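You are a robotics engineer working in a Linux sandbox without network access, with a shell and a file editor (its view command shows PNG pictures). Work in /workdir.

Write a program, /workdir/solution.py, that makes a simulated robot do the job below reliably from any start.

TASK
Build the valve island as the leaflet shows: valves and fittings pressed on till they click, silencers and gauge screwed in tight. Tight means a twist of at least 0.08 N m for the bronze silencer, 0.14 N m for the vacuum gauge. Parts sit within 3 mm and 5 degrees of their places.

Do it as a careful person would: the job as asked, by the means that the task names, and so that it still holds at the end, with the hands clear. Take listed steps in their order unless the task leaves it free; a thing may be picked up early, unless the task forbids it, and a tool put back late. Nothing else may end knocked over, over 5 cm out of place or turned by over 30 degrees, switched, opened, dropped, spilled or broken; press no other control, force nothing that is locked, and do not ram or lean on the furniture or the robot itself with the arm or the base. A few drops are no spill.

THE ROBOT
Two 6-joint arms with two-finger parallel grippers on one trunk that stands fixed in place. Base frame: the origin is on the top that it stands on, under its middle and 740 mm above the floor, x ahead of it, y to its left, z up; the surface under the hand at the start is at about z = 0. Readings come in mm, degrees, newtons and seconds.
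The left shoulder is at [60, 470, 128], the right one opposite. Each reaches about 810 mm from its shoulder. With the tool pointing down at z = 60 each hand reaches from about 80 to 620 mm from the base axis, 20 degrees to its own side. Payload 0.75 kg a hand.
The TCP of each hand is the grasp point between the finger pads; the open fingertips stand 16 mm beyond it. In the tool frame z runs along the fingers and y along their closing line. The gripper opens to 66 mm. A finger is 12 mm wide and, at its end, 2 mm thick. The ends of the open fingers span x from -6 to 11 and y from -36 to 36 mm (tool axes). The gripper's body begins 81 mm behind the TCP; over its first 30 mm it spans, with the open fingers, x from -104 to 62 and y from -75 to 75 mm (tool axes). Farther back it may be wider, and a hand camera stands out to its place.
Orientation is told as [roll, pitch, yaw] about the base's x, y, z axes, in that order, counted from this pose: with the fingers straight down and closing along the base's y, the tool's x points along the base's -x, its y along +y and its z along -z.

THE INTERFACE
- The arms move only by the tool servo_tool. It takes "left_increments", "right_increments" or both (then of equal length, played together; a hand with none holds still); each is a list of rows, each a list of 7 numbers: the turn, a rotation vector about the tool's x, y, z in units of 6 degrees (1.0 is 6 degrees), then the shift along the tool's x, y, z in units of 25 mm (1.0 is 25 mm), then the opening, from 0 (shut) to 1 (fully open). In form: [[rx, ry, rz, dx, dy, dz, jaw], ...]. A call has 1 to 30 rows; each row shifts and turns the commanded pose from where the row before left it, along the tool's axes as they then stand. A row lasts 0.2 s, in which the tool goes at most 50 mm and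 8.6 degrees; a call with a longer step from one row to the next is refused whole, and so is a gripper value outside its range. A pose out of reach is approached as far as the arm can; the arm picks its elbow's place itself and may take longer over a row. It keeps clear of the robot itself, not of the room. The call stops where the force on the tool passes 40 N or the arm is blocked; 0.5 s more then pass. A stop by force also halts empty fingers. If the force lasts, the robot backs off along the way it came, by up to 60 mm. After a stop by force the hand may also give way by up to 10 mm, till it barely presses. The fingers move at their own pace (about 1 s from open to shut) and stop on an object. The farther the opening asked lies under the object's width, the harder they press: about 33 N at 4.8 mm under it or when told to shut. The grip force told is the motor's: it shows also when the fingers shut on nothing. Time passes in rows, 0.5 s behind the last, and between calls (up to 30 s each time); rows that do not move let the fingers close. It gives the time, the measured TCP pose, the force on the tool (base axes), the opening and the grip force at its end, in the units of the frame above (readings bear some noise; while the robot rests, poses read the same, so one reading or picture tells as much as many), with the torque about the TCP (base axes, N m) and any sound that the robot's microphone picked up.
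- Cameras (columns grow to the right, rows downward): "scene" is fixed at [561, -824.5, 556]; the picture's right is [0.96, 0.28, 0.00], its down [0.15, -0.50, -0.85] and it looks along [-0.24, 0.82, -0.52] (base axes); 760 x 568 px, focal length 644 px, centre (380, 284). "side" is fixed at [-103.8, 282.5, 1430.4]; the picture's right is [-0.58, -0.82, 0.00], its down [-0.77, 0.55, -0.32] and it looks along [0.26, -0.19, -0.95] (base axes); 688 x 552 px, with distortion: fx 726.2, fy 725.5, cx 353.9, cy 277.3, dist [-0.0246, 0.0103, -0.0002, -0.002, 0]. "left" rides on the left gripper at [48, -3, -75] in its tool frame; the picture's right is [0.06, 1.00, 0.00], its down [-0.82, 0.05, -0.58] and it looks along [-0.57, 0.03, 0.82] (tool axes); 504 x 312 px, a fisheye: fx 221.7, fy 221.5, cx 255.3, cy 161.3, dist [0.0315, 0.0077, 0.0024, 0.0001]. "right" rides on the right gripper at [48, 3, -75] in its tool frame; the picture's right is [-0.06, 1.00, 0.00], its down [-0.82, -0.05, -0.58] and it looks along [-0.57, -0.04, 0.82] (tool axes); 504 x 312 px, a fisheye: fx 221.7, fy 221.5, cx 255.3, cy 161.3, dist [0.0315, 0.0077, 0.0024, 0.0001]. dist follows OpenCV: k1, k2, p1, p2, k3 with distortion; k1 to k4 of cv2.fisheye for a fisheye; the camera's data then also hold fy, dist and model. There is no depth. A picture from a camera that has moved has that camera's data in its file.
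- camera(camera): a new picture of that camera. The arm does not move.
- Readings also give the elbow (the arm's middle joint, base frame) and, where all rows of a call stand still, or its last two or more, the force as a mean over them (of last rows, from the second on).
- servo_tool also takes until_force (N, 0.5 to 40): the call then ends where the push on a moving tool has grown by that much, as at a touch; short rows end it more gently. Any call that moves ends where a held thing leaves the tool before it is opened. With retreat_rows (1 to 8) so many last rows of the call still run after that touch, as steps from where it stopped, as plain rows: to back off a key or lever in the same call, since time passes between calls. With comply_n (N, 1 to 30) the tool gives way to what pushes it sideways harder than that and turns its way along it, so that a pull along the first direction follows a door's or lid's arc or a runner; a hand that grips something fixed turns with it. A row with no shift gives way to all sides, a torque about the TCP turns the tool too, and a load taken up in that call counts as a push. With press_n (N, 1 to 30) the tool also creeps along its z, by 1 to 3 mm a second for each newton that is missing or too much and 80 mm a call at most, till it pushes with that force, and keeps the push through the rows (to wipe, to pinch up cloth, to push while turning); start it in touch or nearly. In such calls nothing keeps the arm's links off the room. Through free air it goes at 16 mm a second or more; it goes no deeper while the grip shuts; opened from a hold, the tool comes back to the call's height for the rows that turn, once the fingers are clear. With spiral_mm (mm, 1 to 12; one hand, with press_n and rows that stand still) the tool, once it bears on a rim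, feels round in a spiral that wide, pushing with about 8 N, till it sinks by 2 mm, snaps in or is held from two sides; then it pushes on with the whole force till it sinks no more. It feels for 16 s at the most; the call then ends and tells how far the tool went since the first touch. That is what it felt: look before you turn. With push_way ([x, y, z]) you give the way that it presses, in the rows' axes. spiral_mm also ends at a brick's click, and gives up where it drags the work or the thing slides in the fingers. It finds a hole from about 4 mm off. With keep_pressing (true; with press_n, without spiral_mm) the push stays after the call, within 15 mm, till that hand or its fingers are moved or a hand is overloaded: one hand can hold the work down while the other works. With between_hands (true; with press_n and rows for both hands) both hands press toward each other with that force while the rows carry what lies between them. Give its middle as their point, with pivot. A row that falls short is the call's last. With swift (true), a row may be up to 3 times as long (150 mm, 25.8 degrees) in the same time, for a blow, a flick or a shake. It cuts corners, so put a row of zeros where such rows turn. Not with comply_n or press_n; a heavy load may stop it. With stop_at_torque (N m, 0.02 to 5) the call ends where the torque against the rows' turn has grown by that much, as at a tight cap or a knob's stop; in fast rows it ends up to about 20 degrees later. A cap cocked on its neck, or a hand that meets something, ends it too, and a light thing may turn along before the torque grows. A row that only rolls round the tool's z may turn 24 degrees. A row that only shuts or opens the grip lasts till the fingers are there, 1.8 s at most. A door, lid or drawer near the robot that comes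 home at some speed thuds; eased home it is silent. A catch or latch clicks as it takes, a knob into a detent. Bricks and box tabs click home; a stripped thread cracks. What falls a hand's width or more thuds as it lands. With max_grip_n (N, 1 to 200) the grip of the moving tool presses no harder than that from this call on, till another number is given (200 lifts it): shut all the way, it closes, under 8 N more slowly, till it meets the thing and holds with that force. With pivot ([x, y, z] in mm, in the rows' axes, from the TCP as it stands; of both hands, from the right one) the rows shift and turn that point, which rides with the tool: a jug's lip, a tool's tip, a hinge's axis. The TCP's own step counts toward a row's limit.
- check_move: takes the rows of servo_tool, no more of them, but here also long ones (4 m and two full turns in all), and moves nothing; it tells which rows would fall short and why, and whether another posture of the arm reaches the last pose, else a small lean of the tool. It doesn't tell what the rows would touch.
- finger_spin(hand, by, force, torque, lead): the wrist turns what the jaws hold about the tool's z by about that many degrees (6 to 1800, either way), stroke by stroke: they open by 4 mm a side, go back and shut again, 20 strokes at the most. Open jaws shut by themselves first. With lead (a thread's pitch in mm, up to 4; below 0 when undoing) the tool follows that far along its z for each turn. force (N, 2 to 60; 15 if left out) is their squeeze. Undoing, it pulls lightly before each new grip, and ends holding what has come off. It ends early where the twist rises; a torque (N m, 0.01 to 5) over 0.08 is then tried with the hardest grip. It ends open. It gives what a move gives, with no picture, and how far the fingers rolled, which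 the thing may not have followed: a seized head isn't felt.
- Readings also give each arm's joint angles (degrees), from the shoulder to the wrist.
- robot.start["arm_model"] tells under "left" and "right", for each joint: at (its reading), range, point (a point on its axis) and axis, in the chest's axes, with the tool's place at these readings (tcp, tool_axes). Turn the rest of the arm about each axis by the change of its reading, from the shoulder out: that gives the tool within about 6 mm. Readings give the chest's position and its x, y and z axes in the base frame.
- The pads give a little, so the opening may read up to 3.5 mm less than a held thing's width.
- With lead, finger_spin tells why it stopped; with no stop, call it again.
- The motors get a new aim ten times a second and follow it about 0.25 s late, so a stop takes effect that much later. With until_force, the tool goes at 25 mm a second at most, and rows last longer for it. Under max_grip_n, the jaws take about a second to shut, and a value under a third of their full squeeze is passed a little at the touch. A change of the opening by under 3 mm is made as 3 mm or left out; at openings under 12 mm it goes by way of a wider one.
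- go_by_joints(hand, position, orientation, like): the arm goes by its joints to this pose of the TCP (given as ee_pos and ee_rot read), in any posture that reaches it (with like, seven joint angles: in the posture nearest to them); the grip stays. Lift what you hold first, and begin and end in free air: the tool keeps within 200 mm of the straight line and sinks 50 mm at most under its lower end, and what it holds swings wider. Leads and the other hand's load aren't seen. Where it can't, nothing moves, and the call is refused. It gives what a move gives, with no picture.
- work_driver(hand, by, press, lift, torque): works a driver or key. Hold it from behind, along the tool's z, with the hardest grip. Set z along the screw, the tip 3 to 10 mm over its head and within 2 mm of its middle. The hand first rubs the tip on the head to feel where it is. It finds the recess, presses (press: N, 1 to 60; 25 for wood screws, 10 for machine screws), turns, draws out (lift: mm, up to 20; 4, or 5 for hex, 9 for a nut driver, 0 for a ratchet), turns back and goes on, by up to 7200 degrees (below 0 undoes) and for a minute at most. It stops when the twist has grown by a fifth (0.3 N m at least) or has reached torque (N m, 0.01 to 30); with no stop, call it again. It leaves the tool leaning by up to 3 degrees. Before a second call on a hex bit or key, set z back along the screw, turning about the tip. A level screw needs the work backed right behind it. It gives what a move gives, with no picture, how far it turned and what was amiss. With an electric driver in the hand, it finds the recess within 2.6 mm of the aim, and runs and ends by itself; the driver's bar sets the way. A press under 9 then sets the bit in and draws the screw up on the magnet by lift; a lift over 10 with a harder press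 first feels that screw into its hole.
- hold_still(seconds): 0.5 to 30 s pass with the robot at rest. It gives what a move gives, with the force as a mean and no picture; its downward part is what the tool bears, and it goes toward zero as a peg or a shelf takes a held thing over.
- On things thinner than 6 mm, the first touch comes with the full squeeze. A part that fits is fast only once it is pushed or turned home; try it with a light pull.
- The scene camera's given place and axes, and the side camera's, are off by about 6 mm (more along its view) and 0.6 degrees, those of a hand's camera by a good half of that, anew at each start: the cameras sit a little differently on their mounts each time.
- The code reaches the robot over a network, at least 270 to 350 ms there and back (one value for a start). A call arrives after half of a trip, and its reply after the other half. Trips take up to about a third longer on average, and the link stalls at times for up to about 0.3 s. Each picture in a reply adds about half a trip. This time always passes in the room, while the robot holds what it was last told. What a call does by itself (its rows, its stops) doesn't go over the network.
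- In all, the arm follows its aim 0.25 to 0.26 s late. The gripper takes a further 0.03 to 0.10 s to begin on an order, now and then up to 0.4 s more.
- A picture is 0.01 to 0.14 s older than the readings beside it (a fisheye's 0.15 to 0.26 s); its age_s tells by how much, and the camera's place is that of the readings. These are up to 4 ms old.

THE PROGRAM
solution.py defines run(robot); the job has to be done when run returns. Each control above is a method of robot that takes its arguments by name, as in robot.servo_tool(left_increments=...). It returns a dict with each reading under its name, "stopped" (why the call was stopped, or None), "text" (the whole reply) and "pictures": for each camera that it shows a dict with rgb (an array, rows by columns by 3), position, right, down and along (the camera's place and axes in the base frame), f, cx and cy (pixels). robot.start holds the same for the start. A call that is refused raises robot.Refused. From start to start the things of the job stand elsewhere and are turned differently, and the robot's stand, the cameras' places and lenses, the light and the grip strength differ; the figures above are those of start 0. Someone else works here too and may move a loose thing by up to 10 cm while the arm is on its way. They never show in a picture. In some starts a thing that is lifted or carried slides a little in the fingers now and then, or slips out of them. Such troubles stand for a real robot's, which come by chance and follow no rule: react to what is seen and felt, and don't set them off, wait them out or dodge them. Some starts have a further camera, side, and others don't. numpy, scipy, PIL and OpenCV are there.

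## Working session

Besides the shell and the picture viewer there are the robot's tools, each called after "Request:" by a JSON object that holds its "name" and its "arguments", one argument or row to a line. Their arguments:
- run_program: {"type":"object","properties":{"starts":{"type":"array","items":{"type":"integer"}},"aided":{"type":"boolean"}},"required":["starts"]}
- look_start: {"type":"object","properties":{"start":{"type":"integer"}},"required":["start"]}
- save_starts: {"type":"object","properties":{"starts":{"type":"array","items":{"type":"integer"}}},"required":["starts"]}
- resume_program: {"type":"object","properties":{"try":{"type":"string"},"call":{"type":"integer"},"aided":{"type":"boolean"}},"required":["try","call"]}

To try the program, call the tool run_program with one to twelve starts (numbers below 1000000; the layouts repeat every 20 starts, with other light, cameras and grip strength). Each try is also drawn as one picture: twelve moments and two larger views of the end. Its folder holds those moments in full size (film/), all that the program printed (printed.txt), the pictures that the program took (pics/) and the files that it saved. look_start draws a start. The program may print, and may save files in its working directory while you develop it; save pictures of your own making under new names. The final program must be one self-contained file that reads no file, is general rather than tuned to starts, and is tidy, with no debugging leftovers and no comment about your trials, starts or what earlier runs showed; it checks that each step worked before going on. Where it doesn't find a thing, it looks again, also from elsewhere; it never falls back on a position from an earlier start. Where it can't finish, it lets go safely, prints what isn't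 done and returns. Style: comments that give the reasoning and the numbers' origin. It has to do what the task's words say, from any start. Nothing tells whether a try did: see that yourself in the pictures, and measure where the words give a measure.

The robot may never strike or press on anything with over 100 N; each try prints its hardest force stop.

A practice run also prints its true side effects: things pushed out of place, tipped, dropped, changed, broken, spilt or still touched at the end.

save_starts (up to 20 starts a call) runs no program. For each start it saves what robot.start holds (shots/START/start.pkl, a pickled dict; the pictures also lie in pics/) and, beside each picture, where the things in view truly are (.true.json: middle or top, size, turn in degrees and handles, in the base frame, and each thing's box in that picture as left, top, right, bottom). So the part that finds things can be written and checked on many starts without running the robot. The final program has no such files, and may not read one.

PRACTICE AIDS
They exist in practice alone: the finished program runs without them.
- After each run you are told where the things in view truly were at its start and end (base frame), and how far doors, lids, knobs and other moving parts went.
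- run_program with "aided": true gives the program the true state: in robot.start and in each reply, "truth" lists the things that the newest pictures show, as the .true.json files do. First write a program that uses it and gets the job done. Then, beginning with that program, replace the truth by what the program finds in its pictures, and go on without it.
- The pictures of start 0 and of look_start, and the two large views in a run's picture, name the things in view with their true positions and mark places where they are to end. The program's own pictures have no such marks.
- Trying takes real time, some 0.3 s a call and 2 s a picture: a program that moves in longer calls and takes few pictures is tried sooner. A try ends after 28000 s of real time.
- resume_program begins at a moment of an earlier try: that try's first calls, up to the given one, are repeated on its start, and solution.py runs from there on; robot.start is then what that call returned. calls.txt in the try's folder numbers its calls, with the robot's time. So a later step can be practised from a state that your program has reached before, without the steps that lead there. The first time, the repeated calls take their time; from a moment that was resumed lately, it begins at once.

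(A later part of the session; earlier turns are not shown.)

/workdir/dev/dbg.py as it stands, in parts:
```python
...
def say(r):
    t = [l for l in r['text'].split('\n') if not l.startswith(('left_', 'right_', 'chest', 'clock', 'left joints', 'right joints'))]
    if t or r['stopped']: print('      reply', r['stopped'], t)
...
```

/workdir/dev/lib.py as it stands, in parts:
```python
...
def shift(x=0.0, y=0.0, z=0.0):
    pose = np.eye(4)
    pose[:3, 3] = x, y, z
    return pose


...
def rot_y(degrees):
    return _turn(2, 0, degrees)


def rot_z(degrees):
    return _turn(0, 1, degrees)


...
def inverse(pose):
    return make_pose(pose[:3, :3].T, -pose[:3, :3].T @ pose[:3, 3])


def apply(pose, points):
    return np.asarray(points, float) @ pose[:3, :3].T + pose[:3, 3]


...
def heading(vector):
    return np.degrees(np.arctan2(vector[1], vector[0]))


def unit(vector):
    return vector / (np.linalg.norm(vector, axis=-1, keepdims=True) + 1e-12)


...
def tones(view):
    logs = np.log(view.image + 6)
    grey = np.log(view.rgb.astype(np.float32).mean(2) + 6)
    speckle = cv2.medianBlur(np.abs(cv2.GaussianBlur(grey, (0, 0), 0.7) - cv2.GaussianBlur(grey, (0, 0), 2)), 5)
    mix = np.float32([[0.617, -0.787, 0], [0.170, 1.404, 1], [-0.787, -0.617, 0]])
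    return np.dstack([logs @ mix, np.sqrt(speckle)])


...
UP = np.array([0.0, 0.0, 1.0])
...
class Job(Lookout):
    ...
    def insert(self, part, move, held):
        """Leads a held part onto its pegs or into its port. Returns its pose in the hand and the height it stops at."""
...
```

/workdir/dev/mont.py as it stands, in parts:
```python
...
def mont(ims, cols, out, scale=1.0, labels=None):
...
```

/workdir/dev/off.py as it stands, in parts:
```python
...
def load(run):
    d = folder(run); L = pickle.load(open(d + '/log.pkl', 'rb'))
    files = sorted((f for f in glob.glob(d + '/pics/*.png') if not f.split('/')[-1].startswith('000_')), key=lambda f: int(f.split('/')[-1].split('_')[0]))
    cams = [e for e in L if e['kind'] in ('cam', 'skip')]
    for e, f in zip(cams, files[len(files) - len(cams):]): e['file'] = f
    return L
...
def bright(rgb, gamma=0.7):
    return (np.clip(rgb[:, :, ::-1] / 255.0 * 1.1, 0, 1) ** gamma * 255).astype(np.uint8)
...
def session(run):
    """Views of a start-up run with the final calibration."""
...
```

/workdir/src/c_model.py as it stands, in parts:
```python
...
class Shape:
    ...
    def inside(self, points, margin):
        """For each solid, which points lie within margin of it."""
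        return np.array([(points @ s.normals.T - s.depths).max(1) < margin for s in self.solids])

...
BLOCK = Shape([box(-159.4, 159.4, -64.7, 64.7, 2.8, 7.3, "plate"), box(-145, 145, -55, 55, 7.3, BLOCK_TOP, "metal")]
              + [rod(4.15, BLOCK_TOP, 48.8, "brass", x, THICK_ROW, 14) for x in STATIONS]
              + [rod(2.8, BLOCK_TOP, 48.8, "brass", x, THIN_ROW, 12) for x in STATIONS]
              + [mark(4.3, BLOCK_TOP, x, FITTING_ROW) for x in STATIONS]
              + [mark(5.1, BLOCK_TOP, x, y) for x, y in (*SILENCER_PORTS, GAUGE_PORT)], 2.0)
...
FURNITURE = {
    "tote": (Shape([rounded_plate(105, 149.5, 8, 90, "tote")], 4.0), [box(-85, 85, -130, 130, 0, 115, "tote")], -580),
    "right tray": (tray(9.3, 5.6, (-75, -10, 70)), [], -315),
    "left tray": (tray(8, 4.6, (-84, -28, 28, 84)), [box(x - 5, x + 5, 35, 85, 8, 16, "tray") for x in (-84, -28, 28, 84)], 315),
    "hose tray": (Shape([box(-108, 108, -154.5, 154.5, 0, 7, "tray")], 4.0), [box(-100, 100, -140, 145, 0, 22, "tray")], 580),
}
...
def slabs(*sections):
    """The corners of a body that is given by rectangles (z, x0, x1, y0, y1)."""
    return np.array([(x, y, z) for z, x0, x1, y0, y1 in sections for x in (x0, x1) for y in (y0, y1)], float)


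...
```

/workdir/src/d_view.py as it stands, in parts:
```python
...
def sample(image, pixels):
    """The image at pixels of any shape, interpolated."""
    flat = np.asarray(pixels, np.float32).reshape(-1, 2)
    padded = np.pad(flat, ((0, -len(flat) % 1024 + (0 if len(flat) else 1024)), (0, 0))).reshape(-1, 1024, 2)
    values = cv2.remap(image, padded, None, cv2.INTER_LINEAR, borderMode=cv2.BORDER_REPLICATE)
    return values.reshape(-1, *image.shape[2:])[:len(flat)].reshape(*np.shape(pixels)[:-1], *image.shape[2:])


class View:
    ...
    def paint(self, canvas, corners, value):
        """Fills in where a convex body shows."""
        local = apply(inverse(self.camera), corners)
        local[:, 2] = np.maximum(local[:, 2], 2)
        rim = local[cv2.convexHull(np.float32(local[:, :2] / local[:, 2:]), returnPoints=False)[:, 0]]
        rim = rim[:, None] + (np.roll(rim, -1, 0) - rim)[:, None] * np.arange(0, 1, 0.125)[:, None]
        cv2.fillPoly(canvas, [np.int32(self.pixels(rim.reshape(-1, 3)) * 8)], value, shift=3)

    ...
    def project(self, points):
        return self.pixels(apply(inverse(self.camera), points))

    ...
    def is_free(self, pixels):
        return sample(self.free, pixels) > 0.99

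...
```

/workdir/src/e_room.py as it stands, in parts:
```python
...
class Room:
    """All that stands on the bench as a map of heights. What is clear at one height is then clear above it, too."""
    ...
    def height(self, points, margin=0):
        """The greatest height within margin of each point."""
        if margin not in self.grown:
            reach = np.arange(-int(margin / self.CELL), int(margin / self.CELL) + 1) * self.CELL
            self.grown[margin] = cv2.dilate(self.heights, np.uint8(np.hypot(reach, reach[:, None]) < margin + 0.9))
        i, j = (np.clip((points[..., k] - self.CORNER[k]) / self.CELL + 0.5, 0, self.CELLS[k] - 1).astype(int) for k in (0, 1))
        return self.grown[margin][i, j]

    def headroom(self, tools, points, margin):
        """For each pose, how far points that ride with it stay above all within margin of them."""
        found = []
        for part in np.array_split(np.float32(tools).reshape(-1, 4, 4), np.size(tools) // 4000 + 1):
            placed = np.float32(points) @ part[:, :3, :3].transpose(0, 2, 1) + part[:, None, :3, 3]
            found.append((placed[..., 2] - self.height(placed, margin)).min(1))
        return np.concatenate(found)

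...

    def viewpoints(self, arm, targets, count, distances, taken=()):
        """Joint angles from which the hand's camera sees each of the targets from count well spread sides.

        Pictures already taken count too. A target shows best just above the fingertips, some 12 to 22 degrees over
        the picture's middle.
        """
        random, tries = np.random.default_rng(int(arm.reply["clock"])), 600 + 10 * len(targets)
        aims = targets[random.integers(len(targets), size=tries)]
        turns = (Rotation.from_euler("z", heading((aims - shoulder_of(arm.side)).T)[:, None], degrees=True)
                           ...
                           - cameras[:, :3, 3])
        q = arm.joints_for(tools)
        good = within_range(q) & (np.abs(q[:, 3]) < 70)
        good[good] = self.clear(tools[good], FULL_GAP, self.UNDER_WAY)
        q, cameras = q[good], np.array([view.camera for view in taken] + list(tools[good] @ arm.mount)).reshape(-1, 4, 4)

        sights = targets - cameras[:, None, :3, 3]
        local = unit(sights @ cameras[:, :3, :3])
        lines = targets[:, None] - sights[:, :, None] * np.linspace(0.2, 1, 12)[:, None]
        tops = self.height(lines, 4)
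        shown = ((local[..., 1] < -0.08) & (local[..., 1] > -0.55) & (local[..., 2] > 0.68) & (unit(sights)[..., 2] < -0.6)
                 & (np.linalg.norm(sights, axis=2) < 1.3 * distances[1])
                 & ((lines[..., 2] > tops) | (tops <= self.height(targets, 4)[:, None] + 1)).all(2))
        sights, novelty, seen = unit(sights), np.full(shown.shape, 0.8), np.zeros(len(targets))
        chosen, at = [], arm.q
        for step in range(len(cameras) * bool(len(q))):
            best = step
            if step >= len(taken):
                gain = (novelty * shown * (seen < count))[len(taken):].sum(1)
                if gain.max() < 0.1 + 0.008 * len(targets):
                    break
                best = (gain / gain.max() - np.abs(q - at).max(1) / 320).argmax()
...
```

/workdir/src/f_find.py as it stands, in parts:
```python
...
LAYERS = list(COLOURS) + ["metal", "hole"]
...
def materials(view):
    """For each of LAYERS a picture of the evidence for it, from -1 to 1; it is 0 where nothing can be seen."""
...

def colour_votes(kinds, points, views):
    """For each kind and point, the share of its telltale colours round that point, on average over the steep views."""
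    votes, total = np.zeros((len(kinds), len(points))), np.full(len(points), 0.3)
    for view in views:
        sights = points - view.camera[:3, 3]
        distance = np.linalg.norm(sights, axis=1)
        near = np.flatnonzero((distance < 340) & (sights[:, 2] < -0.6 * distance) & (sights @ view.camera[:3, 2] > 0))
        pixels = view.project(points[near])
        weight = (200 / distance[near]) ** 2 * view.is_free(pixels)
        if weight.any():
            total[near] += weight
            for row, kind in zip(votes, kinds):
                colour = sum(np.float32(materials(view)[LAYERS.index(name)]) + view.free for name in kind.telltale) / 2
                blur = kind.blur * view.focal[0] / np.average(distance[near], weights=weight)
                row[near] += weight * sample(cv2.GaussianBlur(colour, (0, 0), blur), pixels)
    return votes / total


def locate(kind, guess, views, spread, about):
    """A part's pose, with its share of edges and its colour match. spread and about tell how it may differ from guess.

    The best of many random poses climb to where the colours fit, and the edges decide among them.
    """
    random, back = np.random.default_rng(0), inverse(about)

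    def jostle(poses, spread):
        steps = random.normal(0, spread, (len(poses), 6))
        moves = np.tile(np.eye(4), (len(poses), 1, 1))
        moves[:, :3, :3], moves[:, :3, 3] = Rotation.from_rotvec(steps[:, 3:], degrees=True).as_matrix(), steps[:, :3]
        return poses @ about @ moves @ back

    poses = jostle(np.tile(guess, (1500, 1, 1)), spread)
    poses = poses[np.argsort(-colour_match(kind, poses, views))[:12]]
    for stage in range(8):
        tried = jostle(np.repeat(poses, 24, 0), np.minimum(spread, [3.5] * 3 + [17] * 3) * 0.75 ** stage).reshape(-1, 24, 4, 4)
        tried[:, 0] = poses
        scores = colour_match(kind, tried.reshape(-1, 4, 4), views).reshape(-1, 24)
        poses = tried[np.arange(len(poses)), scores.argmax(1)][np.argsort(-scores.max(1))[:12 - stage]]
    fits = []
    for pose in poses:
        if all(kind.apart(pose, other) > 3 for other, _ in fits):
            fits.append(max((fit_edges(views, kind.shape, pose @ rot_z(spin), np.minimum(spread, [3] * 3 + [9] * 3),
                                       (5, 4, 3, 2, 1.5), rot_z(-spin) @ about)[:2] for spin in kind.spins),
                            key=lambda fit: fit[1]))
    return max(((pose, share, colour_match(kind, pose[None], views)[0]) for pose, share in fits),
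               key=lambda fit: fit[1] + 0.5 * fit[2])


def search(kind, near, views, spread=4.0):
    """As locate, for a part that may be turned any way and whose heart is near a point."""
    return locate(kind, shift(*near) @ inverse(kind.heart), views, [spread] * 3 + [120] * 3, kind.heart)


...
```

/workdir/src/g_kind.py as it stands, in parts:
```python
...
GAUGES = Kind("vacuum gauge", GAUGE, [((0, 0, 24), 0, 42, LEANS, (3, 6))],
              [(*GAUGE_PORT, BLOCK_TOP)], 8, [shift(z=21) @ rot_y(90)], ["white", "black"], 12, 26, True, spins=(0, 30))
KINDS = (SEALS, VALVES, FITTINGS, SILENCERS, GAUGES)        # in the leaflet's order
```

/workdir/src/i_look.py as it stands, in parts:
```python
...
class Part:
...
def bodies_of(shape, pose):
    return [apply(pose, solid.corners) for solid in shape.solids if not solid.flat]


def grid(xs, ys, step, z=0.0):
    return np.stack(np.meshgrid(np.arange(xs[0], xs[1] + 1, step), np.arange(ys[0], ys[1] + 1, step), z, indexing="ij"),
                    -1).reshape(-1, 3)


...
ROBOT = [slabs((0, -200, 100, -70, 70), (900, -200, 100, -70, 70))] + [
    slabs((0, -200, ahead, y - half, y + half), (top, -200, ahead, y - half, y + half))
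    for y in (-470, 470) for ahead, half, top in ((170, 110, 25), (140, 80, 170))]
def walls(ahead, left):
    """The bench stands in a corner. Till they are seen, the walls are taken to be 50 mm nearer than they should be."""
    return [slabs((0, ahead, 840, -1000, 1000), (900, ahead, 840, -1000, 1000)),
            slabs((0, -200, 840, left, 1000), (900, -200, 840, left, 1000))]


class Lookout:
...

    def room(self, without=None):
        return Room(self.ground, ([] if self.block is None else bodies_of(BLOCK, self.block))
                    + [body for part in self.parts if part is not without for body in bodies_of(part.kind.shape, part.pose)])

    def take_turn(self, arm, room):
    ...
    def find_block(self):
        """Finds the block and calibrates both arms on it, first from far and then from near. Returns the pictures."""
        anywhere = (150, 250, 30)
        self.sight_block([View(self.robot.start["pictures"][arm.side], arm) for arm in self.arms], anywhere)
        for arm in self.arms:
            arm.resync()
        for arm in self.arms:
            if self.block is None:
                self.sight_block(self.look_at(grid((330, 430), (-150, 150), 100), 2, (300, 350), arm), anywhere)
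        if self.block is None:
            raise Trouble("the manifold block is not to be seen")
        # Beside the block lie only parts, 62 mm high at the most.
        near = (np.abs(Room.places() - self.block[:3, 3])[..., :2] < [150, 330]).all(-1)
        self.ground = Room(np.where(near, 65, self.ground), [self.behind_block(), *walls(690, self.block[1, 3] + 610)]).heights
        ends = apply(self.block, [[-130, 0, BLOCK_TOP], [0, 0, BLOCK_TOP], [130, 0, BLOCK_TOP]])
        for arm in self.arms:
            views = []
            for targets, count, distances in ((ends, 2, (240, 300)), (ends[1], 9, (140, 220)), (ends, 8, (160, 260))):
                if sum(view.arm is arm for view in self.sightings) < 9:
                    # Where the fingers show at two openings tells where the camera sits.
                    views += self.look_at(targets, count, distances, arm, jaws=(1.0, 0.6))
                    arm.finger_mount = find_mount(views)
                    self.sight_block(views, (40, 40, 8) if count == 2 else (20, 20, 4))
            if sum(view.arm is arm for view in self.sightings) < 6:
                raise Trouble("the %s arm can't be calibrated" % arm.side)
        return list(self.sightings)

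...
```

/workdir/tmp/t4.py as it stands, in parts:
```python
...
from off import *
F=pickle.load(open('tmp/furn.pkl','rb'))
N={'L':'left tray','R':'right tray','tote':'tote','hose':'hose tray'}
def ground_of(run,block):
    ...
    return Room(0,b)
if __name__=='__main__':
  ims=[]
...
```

View /workdir/tmp/a.png

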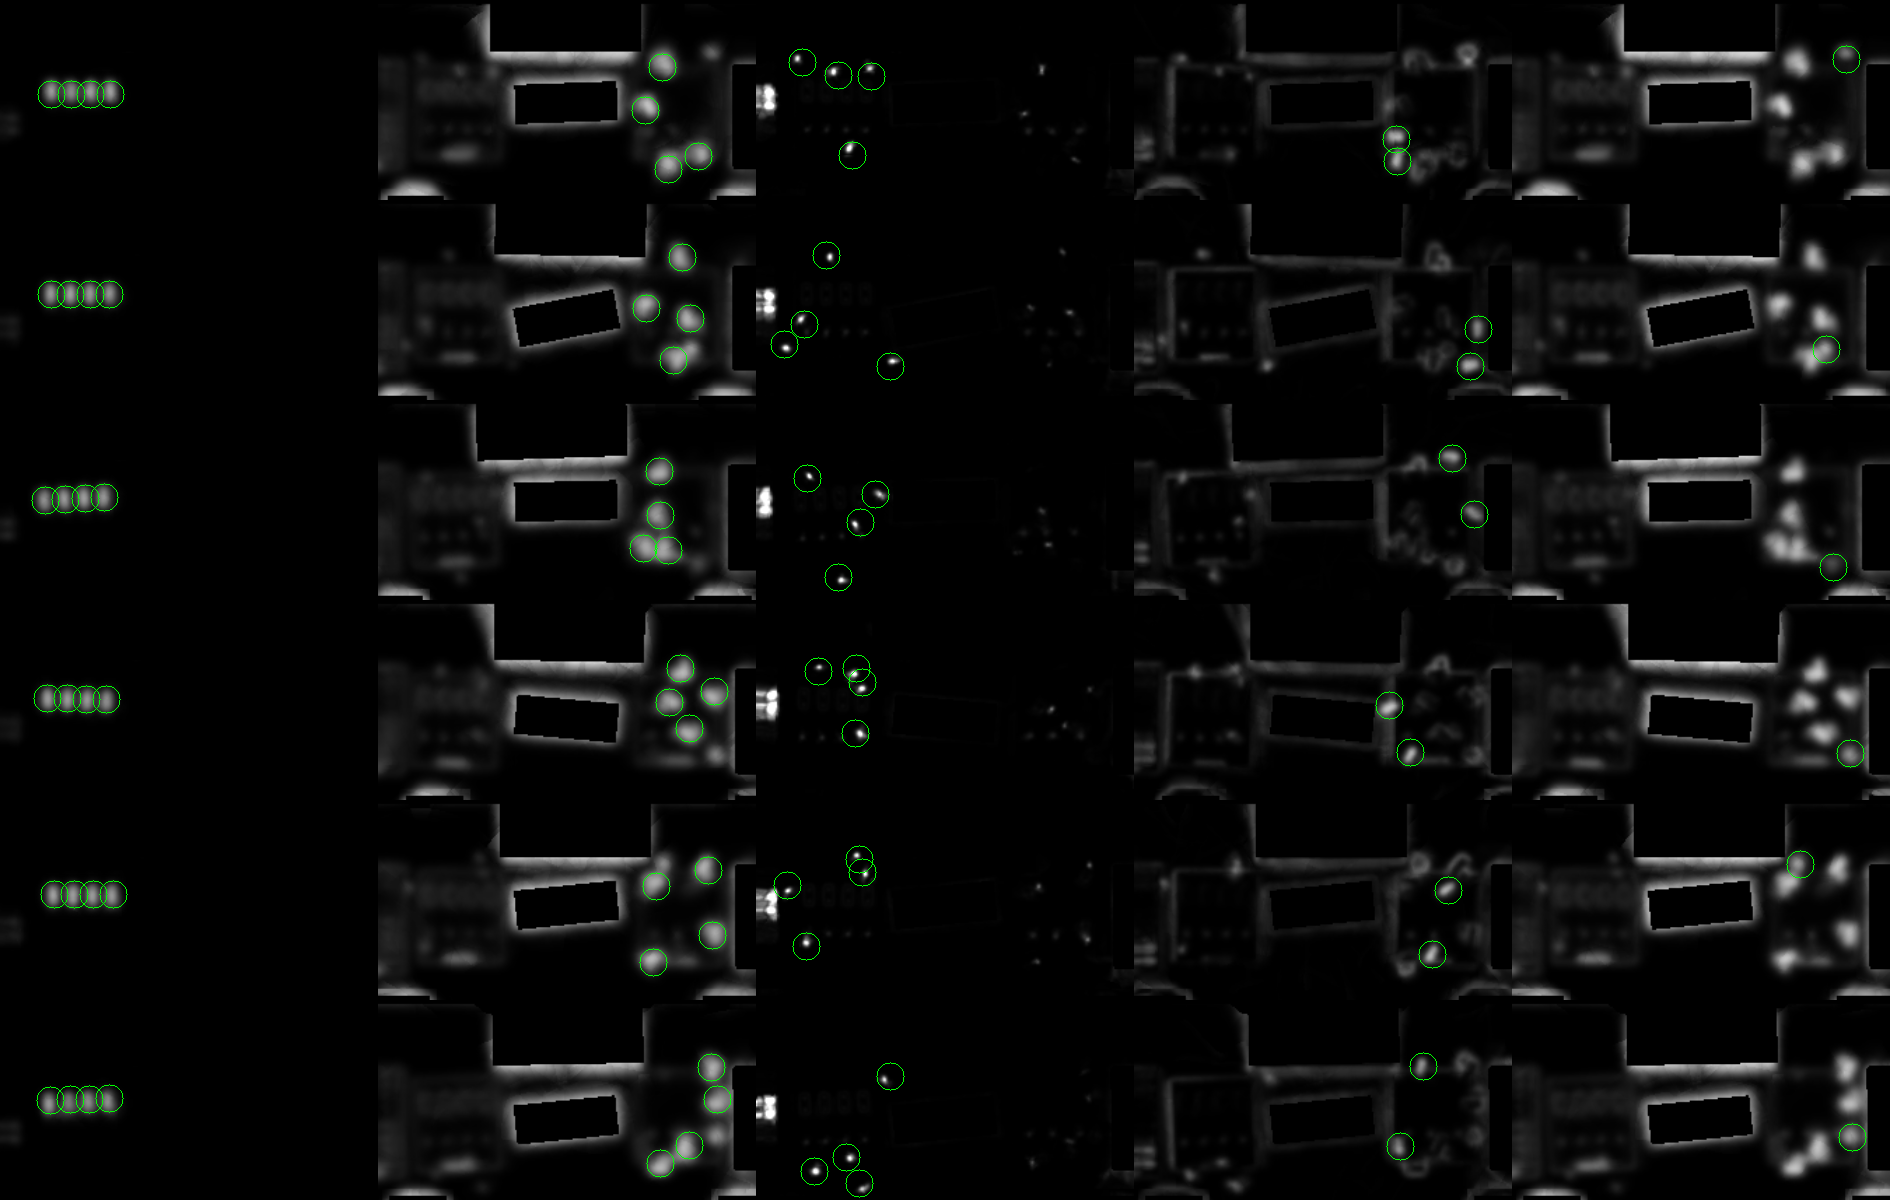

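```bash
cd /workdir; python3 - <<'E'
p='src/f_find.py'; s=open(p).read()
old=s[s.index('def colour_votes'):s.index('def locate(kind')]
new='''def colour_votes(kind, points, views, known):
    """For each point the share of a kind's telltale colours round it, on average over the near and steep views.

    Where one of the known bodies shows, a picture has no say.
    """
    votes, total = np.zeros(len(points)), np.full(len(points), 0.3)
    for view in views:
        sights = points - view.camera[:3, 3]
        distance = np.linalg.norm(sights, axis=1)
        near = np.flatnonzero((distance < 340) & (sights[:, 2] < -0.6 * distance) & (sights @ view.camera[:3, 2] > 0))
        if len(near):
            free = view.free.copy()
            for corners in known:
                view.paint(free, corners, 0)
            pixels = view.project(points[near])
            weight = (200 / distance[near]) ** 2 * sample(free, pixels)
            colour = free * sum(np.float32(materials(view)[LAYERS.index(name)]) + 1 for name in kind.telltale) / 2
            blur = kind.blur * view.focal[0] / np.percentile(distance[near], 25)
            votes[near] += weight * sample(cv2.GaussianBlur(colour, (0, 0), blur), pixels)
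            total[near] += weight
    return votes / total


'''
s=s.replace(old,new); open(p,'w').write(s)
p='src/g_kind.py'; s=open(p).read()
s=s.replace('''8, [shift(z=21) @ rot_y(90)], ["white", "black"], 12, 26, True, spins=(0, 30))''','''8, [shift(z=21) @ rot_y(90)],
              ["white", "black", "bronze", "tote"], 12, 26, True, spins=(0, 30))''')
open(p,'w').write(s)

p='src/e_room.py'; s=open(p).read()
s=s.replace('''    def viewpoints(self''','''    def in_sight(self, eyes, targets):
        """For each eye and target, whether nothing that is higher than the target's place stands between them."""
        lines = targets[:, None] + (eyes[:, None] - targets)[:, :, None] * np.linspace(0.08, 1, 16)[:, None]
        tops = self.height(lines, 4)
        return ((lines[..., 2] > tops) | (tops <= self.height(targets, 4)[:, None] + 1)).all(2)

    def showing(self, views, point, count):
        """Up to count of the pictures that show a point and what is round it, from near and from different sides."""
        eyes = np.array([view.camera[:3, 3] for view in views]).reshape(-1, 3)
        round_it = point + 14 * np.vstack([np.eye(3), -np.eye(3)])
        worth = (np.array([view.is_free(view.project(round_it)).mean() ** 3 for view in views])
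                 * self.in_sight(eyes, point[None])[:, 0] / np.linalg.norm(eyes - point, axis=1) ** 2
                 * unit(eyes - point)[:, 2])
        chosen, least = [], 0.08 * worth.max(initial=0)
        while len(chosen) < count and worth.max(initial=0) > least:
            best = worth.argmax()
            chosen.append(views[best])
            worth *= np.minimum(1, 2 * np.linalg.norm(unit(eyes - point) - unit(eyes[best] - point), axis=1))
        return chosen

    def viewpoints(self''')
old=s[s.index("        lines = targets[:, None] - sights"):s.index("        sights, novelty, seen")]
new='''        shown = ((local[..., 1] < -0.08) & (local[..., 1] > -0.55) & (local[..., 2] > 0.68) & (unit(sights)[..., 2] < -0.6)
                 & (np.linalg.norm(sights, axis=2) < 1.3 * distances[1]) & self.in_sight(cameras[:, :3, 3], targets))
'''
s=s.replace(old,new)
open(p,'w').write(s)

p='src/i_look.py'; s=open(p).read()
s+='''
    def spot_parts(self, kind, views, cells):
        """Seeks the missing parts of a kind over some cells of the bench, in pictures already taken."""
        wanted = len(kind.seats) - sum(part.kind is kind for part in self.parts)
        bare, room = self.room(parts=[]), self.room()
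        cells = cells[room.height(cells) < 24]
        if not wanted or not len(cells):
            return
        points = np.vstack([cells + np.outer(bare.floor(cells) + height, UP) for height in (6, 12, 22)])
        known = self.tall + [body for part in self.parts for body in bodies_of(part.kind.shape, part.pose)]
        votes = colour_votes(kind, points, views, known) * np.where(bare.height(points) > bare.floor(points) + 2, 0.7, 1)
        fits = []
        while len(fits) < wanted + 5 and sum(merit > 0.8 for merit, _ in fits) < wanted and votes.max() > 0.12:
            seed = points[votes.argmax()]
            near = bare.showing(views, seed, 4)
            pose, share, match = search(kind, seed, near, 5) if len(near) > 1 else (shift(*seed), 0, 0)
            print("    seed", kind.name, seed, round(votes.max(), 2), len(near), round(share, 2), round(match, 2))  #DBG
            fits.append((share + 0.5 * match, pose))
            votes[np.linalg.norm((points - seed)[:, :2], axis=1) < 2.2 * kind.blur + 4] = 0
        for merit, pose in sorted(fits, key=lambda fit: -fit[0]):
            body = apply(pose, kind.skin)
            if wanted and merit > 0.55 and not any(
                    part.kind.shape.inside(apply(inverse(part.pose), body), -3).any() for part in self.parts):
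                self.parts.append(Part(kind, pose))
                wanted -= 1
'''
s=s.replace('''    def room(self, without=None):
        return Room(self.ground, ([] if self.block is None else bodies_of(BLOCK, self.block))
                    + [body for part in self.parts if part is not without for body in bodies_of(part.kind.shape, part.pose)])
''','''    def room(self, without=None, parts=None):
        return Room(self.ground, ([] if self.block is None else bodies_of(BLOCK, self.block))
                    + [body for part in (self.parts if parts is None else parts) if part is not without
                       for body in bodies_of(part.kind.shape, part.pose)])
''')
open(p,'w').write(s)
p='src/e_room.py'; s=open(p).read()
s=s.replace('''    def headroom(self''','''    def floor(self, points):
        """The height that a part at each point would lie on: narrow things such as sockets don't count."""
        if "floor" not in self.grown:
            self.grown["floor"] = cv2.morphologyEx(self.heights, cv2.MORPH_OPEN, np.ones((13, 13)))
        return self.height(points, "floor")

    def headroom(self''')
open(p,'w').write(s)
E
./build.sh dev/dbg.py; cat > tmp/t5.py <<'E'
import sys; sys.path.insert(0,'dev'); sys.path.insert(0,'tmp')
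from off import *
import io, contextlib
F=pickle.load(open('tmp/furn.pkl','rb'))
N={'L':'left tray','R':'right tray','tote':'tote','hose':'hose tray'}
def fake(run):
    V,block,arms,truth=session(run); L=load(run); cal=[e for e in L if e['kind']=='cal'][0]
    leaf=cal.get('leaflet',slabs((0,block[0,3]+130,840,block[1,3]-215,block[1,3]+215),(270,block[0,3]+280,840,block[1,3]-215,block[1,3]+215)))
    j=Job.__new__(Job); j.block=block; j.parts=[]; j.arms=[arms['left'],arms['right']]
    b=ROBOT+[leaf,*walls(690,block[1,3]+610)]; j.tall=ROBOT[1:]+[leaf]+bodies_of(BLOCK,block)[:2]
    for k,p in F[run].items():
        sh,ex,_=FURNITURE[N[k]]; p=shift(*p[:2,3])@rot_z(heading(p[:3,0])); b+=bodies_of(sh,p)+[apply(p,e.corners) for e in ex]
        if k=='tote': j.tall+=bodies_of(sh,p)
        if k=='hose': j.tall+=[apply(p,e.corners) for e in ex]
    j.ground=Room(0,b).heights
    return j,V,truth
if __name__=='__main__':
  out={}
  for run in sys.argv[2:] or F:
    if sys.argv[1] in '01' and list(F).index(run)%2!=int(sys.argv[1]): continue
    j,V,truth=fake(run); y0=j.block[1,3]; t0=time.time(); buf=io.StringIO()
    with contextlib.redirect_stdout(buf):
        for kind in KINDS: j.spot_parts(kind,V,grid((130,698),(y0-540,y0+538),4))
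    m=[t for t in truth if t['name']=='manifold block'][0]; B=shift(*m['centre'][:2])@rot_z(m['yaw']); C=j.block@inverse(B)
    errs=[]; bad=[]
    for t in truth:
        if t is m or t['name']=='manifold block': continue
        c=apply(C,t['centre']); ps=[p for p in j.parts if p.kind.name==t['name']]
        e=min([np.linalg.norm(p.middle-c) for p in ps]+[999]); errs.append(e)
        if e>8: bad.append((t['name'],t['centre'],round(e)))
    print(run,len(j.parts),len(errs),'max err %.1f'%max(errs),bad,'seeds',buf.getvalue().count('seed'),'t',round(time.time()-t0),flush=True)
    if bad or len(sys.argv)>2: print(buf.getvalue())
    out[run]=[(p.kind.name,p.pose) for p in j.parts]
  pickle.dump(out,open('tmp/parts%s.pkl'%sys.argv[1],'wb'))
E
export OMP_NUM_THREADS=1 OPENBLAS_NUM_THREADS=1; (python3 tmp/t5.py 0 > tmp/o0.txt 2>&1 & python3 tmp/t5.py 1 > tmp/o1.txt 2>&1; wait); cat tmp/o0.txt tmp/o1.txt
```

```text
013_start0 15 15 max err 4.7 [] seeds 25 t 30
014_start21 15 15 max err 6.5 [] seeds 15 t 18
014_start23 15 15 max err 5.6 [] seeds 15 t 15
014_start25 15 15 max err 2.7 [] seeds 15 t 15
014_start28 15 15 max err 2.8 [] seeds 25 t 20
014_start30 15 15 max err 3.2 [] seeds 15 t 14
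015_start31 15 15 max err 8.3 [('push-in fitting', [457.0, 449.0, 8.0], 8)] seeds 15 t 16
    seed valve seal [426.  391.4  14. ] 0.55 4 0.76 1.16
    seed valve seal [426.  335.4  20. ] 0.54 4 0.68 1.09
    seed valve seal [426.  223.4  14. ] 0.53 4 0.97 1.2
    seed valve seal [426.  279.4  14. ] 0.53 4 0.8 1.06
    seed solenoid valve [ 246.  -244.6   20. ] 0.69 4 0.61 0.42
    seed solenoid valve [ 318.  -428.6   20. ] 0.67 4 0.8 0.44
    seed solenoid valve [ 510.  -392.6    6. ] 0.67 4 0.77 0.58
    seed solenoid valve [ 466.  -252.6   20. ] 0.66 4 0.83 0.5
    seed push-in fitting [290.  395.4  14. ] 0.38 4 0.65 0.28
    seed push-in fitting [490.  223.4  20. ] 0.36 4 0.73 0.3
    seed push-in fitting [442.  443.4  12. ] 0.32 4 0.54 0.27
    seed push-in fitting [542.  247.4  12. ] 0.32 4 0.59 0.23
    seed bronze silencer [ 254.  -308.6   14. ] 0.69 4 0.67 0.69
    seed bronze silencer [ 442.  -352.6   14. ] 0.65 4 0.75 0.55
    seed vacuum gauge [ 518.  -276.6   22. ] 0.8 4 0.76 0.1

015_start33 14 15 max err 999.0 [('vacuum gauge', [224.0, -401.0, 21.0], 999)] seeds 20 t 20
    seed valve seal [418.   270.98  14.  ] 0.55 4 0.92 1.19
    seed valve seal [422.   214.98  14.  ] 0.53 4 0.85 1.09
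    seed valve seal [414.   326.98  20.  ] 0.51 4 0.86 1.17
    seed valve seal [414.   382.98  30.  ] 0.48 4 0.91 1.13
    seed solenoid valve [ 490.   -289.02   20.  ] 0.66 4 0.84 0.51
    seed solenoid valve [ 274.   -297.02   20.  ] 0.64 4 0.85 0.4
    seed solenoid valve [ 278.   -249.02   20.  ] 0.63 4 0.75 0.45
    seed solenoid valve [ 366.   -281.02   20.  ] 0.6 4 0.72 0.43
    seed push-in fitting [346.   234.98  20.  ] 0.4 4 0.71 0.21
    seed push-in fitting [186.   274.98   6.  ] 0.39 4 0.77 0.34
    seed push-in fitting [482.   362.98  20.  ] 0.39 4 0.72 0.28
    seed push-in fitting [430.   162.98  12.  ] 0.32 4 0.74 0.23
    seed bronze silencer [ 374.   -457.02   12.  ] 0.61 4 0.66 0.44
    seed bronze silencer [ 538.   -393.02    6.  ] 0.6 4 0.65 0.5
    seed vacuum gauge [ 230.   -401.02    6.  ] 0.46 4 0.24 -0.49
    seed vacuum gauge [238.   282.98  14.  ] 0.36 4 0.35 -0.6
    seed vacuum gauge [ 250.   -349.02   20.  ] 0.35 4 0.24 -0.44
    seed vacuum gauge [238.   314.98  14.  ] 0.34 4 0.31 -0.65
    seed vacuum gauge [ 218.   -373.02   22.  ] 0.26 4 0.24 -0.39
    seed vacuum gauge [ 314.   -237.02   20.  ] 0.25 4 0.28 -0.03

015_start36 15 15 max err 3.3 [] seeds 15 t 16
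015_start38 15 15 max err 3.3 [] seeds 15 t 15
013_start15 15 15 max err 4.8 [] seeds 20 t 21
014_start22 15 15 max err 4.3 [] seeds 16 t 18
014_start24 15 15 max err 2.8 [] seeds 15 t 15
014_start26 15 15 max err 6.9 [] seeds 17 t 16
014_start29 15 15 max err 97.2 [('push-in fitting', [276.0, 410.0, 16.0], 97)] seeds 17 t 13
    seed valve seal [426.   476.43  30.  ] 0.51 4 0.97 1.15
    seed valve seal [426.   420.43  30.  ] 0.48 4 0.93 1.13
    seed valve seal [422.   364.43  20.  ] 0.48 4 0.95 1.09
    seed valve seal [422.   308.43  14.  ] 0.46 4 0.95 1.0
    seed solenoid valve [ 414.   -335.57   20.  ] 0.68 4 0.71 0.54
    seed solenoid valve [ 198.   -251.57   22.  ] 0.6 4 0.8 0.4
    seed solenoid valve [ 402.   -111.57   20.  ] 0.59 4 0.81 0.42
    seed solenoid valve [ 282.   -139.57   30.  ] 0.58 4 0.32 0.11
    seed solenoid valve [ 422.   -191.57   30.  ] 0.55 4 0.77 0.16
    seed push-in fitting [474.   148.43   6.  ] 0.45 4 0.75 0.32
    seed push-in fitting [406.   552.43  12.  ] 0.38 4 0.7 0.39
    seed push-in fitting [282.   400.43  20.  ] 0.32 4 0.71 0.15
    seed push-in fitting [214.   320.43   6.  ] 0.26 4 0.78 0.25
    seed push-in fitting [462.   140.43  22.  ] 0.25 4 0.74 0.31
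    seed bronze silencer [ 494.   -203.57   12.  ] 0.71 4 0.68 0.56
    seed bronze silencer [ 498.   -343.57    6.  ] 0.69 4 0.58 0.62
    seed vacuum gauge [ 282.   -135.57   30.  ] 0.8 4 0.82 0.24

015_start27 15 15 max err 77.8 [('push-in fitting', [261.0, 336.0, 16.0], 78)] seeds 17 t 22
    seed valve seal [410.   385.04  20.  ] 0.56 4 0.97 1.19
    seed valve seal [414.   441.04  14.  ] 0.55 4 0.88 1.23
    seed valve seal [414.   497.04  20.  ] 0.53 4 0.92 1.22
    seed valve seal [414.   329.04  14.  ] 0.52 4 0.88 0.98
    seed solenoid valve [ 302.   -122.96   20.  ] 0.67 4 0.9 0.46
    seed solenoid valve [ 234.   -174.96   22.  ] 0.66 4 0.88 0.4
    seed solenoid valve [ 450.   -226.96   20.  ] 0.64 4 0.8 0.55
    seed solenoid valve [ 606.   -182.96   12.  ] 0.61 4 0.87 0.49
    seed push-in fitting [418.   529.04  12.  ] 0.55 4 0.62 0.3
    seed push-in fitting [526.   325.04   6.  ] 0.42 4 0.56 0.32
    seed push-in fitting [262.   329.04  20.  ] 0.39 4 0.54 0.18
    seed push-in fitting [326.   285.04  20.  ] 0.38 4 0.51 0.24
    seed push-in fitting [406.   521.04  30.  ] 0.16 4 0.56 0.29
    seed push-in fitting [518.   309.04  22.  ] 0.14 4 0.15 0.11
    seed bronze silencer [474.   -90.96  12.  ] 0.73 4 0.65 0.62
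    seed bronze silencer [ 418.   -134.96   20.  ] 0.68 4 0.71 0.61
    seed vacuum gauge [ 286.   -318.96   30.  ] 0.82 4 0.83 0.16

015_start32 15 15 max err 309.7 [('push-in fitting', [247.0, 243.0, 16.0], 61), ('bronze silencer', [482.0, -309.0, 18.0], 310)] seeds 18 t 15
    seed valve seal [418.   178.75  20.  ] 0.48 4 0.92 1.1
    seed valve seal [418.   234.75  20.  ] 0.46 4 0.9 1.02
    seed valve seal [414.   290.75  20.  ] 0.46 4 0.96 1.07
    seed valve seal [418.   346.75  14.  ] 0.46 4 0.84 0.91
    seed solenoid valve [ 378.   -321.25   20.  ] 0.72 4 0.69 0.5
    seed solenoid valve [ 218.   -357.25   22.  ] 0.67 4 0.72 0.42
    seed solenoid valve [ 470.   -489.25   12.  ] 0.65 4 0.77 0.45
    seed solenoid valve [ 382.   -473.25   20.  ] 0.63 4 0.73 0.39
    seed push-in fitting [258.   182.75  14.  ] 0.42 4 0.69 0.18
    seed push-in fitting [482.   162.75  20.  ] 0.33 4 0.72 0.26
    seed push-in fitting [502.   342.75  22.  ] 0.29 3 0.75 0.27
    seed push-in fitting [274.   166.75  30.  ] 0.24 4 0.66 0.26
    seed push-in fitting [234.   238.75  14.  ] 0.22 4 0.64 0.13
    seed push-in fitting [258.   166.75  30.  ] 0.12 4 0.68 0.19
    seed bronze silencer [ 226.   -477.25   12.  ] 0.64 4 0.54 0.54
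    seed bronze silencer [ 490.   -305.25   12.  ] 0.62 4 0.61 0.36
    seed bronze silencer [ 238.   -497.25    6.  ] 0.44 4 0.55 0.53
    seed vacuum gauge [ 230.   -281.25   30.  ] 0.82 4 0.71 0.19

015_start34 15 15 max err 151.8 [('solenoid valve', [637.0, -334.0, 11.0], 152)] seeds 17 t 16
    seed valve seal [426.   287.86  20.  ] 0.52 4 0.97 1.12
    seed valve seal [418.   343.86  20.  ] 0.52 4 0.95 1.12
    seed valve seal [414.   455.86  14.  ] 0.52 4 0.98 1.13
    seed valve seal [414.   399.86  20.  ] 0.5 4 0.91 1.11
    seed solenoid valve [ 374.   -204.14   30.  ] 0.65 4 0.86 0.67
    seed solenoid valve [ 526.   -224.14   22.  ] 0.64 4 0.86 0.52
    seed solenoid valve [ 226.   -252.14   22.  ] 0.61 4 0.83 0.42
    seed solenoid valve [ 386.   -352.14   30.  ] 0.58 4 0.32 -0.07
    seed solenoid valve [ 642.   -336.14   22.  ] 0.53 4 0.37 0.2
    seed solenoid valve [ 342.   -188.14   30.  ] 0.42 4 0.83 0.54
    seed push-in fitting [370.   275.86  20.  ] 0.41 4 0.85 0.26
    seed push-in fitting [330.   295.86  20.  ] 0.39 4 0.81 0.23
    seed push-in fitting [278.   371.86  20.  ] 0.37 4 0.79 0.29
    seed push-in fitting [482.   379.86  20.  ] 0.37 4 0.84 0.31
    seed bronze silencer [ 306.   -236.14   20.  ] 0.7 4 0.81 0.72
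    seed bronze silencer [ 486.   -420.14   22.  ] 0.66 4 0.7 0.64
    seed vacuum gauge [ 386.   -352.14   30.  ] 0.78 4 0.85 0.19

015_start37 15 15 max err 2.7 [] seeds 15 t 16
015_start39 15 20 max err 999.0 [('bronze silencer', [511.0, -240.0, 14.0], 237), ('teal t-shirt', [353.0, -537.0, 36.0], 999), ('valve island leaflet', [605.0, 38.0, 133.0], 999), ('valve board', [370.0, -274.0, 11.0], 999), ('red hose plug', [316.0, 542.0, 15.0], 999), ('green hose plug', [498.0, 542.0, 15.0], 999)] seeds 26 t 22
    seed valve seal [402.   450.27  20.  ] 0.53 4 0.91 1.15
    seed valve seal [406.   282.27  14.  ] 0.52 4 0.92 1.17
    seed valve seal [410.   338.27  14.  ] 0.51 4 0.94 1.12
    seed valve seal [406.   394.27  14.  ] 0.44 4 0.75 0.95
    seed solenoid valve [ 274.   -289.73   20.  ] 0.7 4 0.78 0.45
    seed solenoid valve [ 506.   -373.73   12.  ] 0.68 4 0.79 0.57
    seed solenoid valve [ 222.   -221.73   22.  ] 0.68 4 0.84 0.49
    seed solenoid valve [ 406.   -385.73   14.  ] 0.66 4 0.67 0.37
    seed push-in fitting [210.   414.27  12.  ] 0.54 4 0.64 0.29
    seed push-in fitting [246.   314.27  20.  ] 0.4 4 0.62 0.33
    seed push-in fitting [470.   218.27  12.  ] 0.32 4 0.65 0.38
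    seed push-in fitting [158.   282.27   6.  ] 0.26 4 0.65 0.27
    seed push-in fitting [166.   270.27  22.  ] 0.15 4 0.63 0.3
    seed bronze silencer [ 514.   -237.73    6.  ] 0.55 4 0.57 0.26
    seed bronze silencer [ 274.   -173.73   20.  ] 0.54 4 0.61 0.31
    seed bronze silencer [ 298.   -169.73   14.  ] 0.37 4 0.64 0.22
    seed bronze silencer [ 494.   -225.73   20.  ] 0.35 4 0.61 0.21
    seed bronze silencer [ 522.   -469.73   22.  ] 0.27 4 0.19 -0.31
    seed bronze silencer [ 522.   -493.73    6.  ] 0.27 4 0.24 -0.32
    seed bronze silencer [ 530.   -381.73   12.  ] 0.26 4 0.29 -0.4
    seed vacuum gauge [ 310.   -389.73   30.  ] 0.76 4 0.66 0.23
    seed vacuum gauge [ 322.   -361.73   20.  ] 0.45 4 0.64 0.17
    seed vacuum gauge [226.   370.27  14.  ] 0.43 4 0.26 -0.52
    seed vacuum gauge [ 498.   -233.73   12.  ] 0.42 4 0.31 -0.56
    seed vacuum gauge [ 250.   -281.73   14.  ] 0.39 4 0.29 0.08
    seed vacuum gauge [226.   338.27  14.  ] 0.37 4 0.27 -0.37
```

```bash
cd /workdir; cat > tmp/t6.py <<'E'
import sys; sys.path.insert(0,'dev'); sys.path.insert(0,'tmp')
from t5 import *
PAL=np.array([(200,170,150),(90,150,220),(255,255,255),(30,30,30),(0,120,160),(0,255,255),(0,0,255),(255,0,0),(120,70,40)],np.uint8)
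ims=[]
for run,pt in (('015_start33',(228,-401,30)),('015_start34',(640,-336,12)),('015_start39',(310,-389,30)),('013_start0',(537,-375,22))):
    j,V,truth=fake(run); pt=np.array(pt,float)
    for v in j.room().showing(V,pt,4):
        c=tuple(float(round(x)) for x in v.project(pt)); a=cv2.getRectSubPix(bright(v.rgb,1),(90,90),c)
        m=np.float32(materials(v)[:9]); b=PAL[m.argmax(0)]*(m.max(0)>-0.2)[...,None]; b=cv2.getRectSubPix(b.astype(np.uint8),(90,90),c)
        ims+=[cv2.resize(x,None,fx=2.5,fy=2.5,interpolation=cv2.INTER_NEAREST) for x in (a,b)]
        if run!='015_start34': print(run,v.arm.side,(tones(v)-v.arm.grey)[int(c[1])-5:int(c[1])+6,int(c[0])-5:int(c[0])+6].reshape(-1,4).mean(0))
mont(ims,8,'tmp/a.png')
E
python3 tmp/t6.py
```

```text
015_start33 right [ 0.05 -0.    0.41  0.09]
015_start33 right [ 0.04 -0.01  0.43  0.12]
015_start33 right [0.02 0.   0.38 0.21]
015_start33 right [ 0.03 -0.01  0.43  0.21]
015_start39 right [ 0.09 -0.01  0.41  0.09]
015_start39 right [ 0.07 -0.02  0.59  0.09]
015_start39 right [ 0.09 -0.02  0.56  0.16]
015_start39 right [ 0.12 -0.01 -0.48  0.35]
013_start0 right [ 0.42  0.1  -1.09  0.17]
013_start0 right [ 0.09 -0.01 -0.56  0.19]
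013_start0 right [ 0.45  0.11 -0.85  0.24]
013_start0 right [ 0.4   0.1  -1.23  0.18]
```

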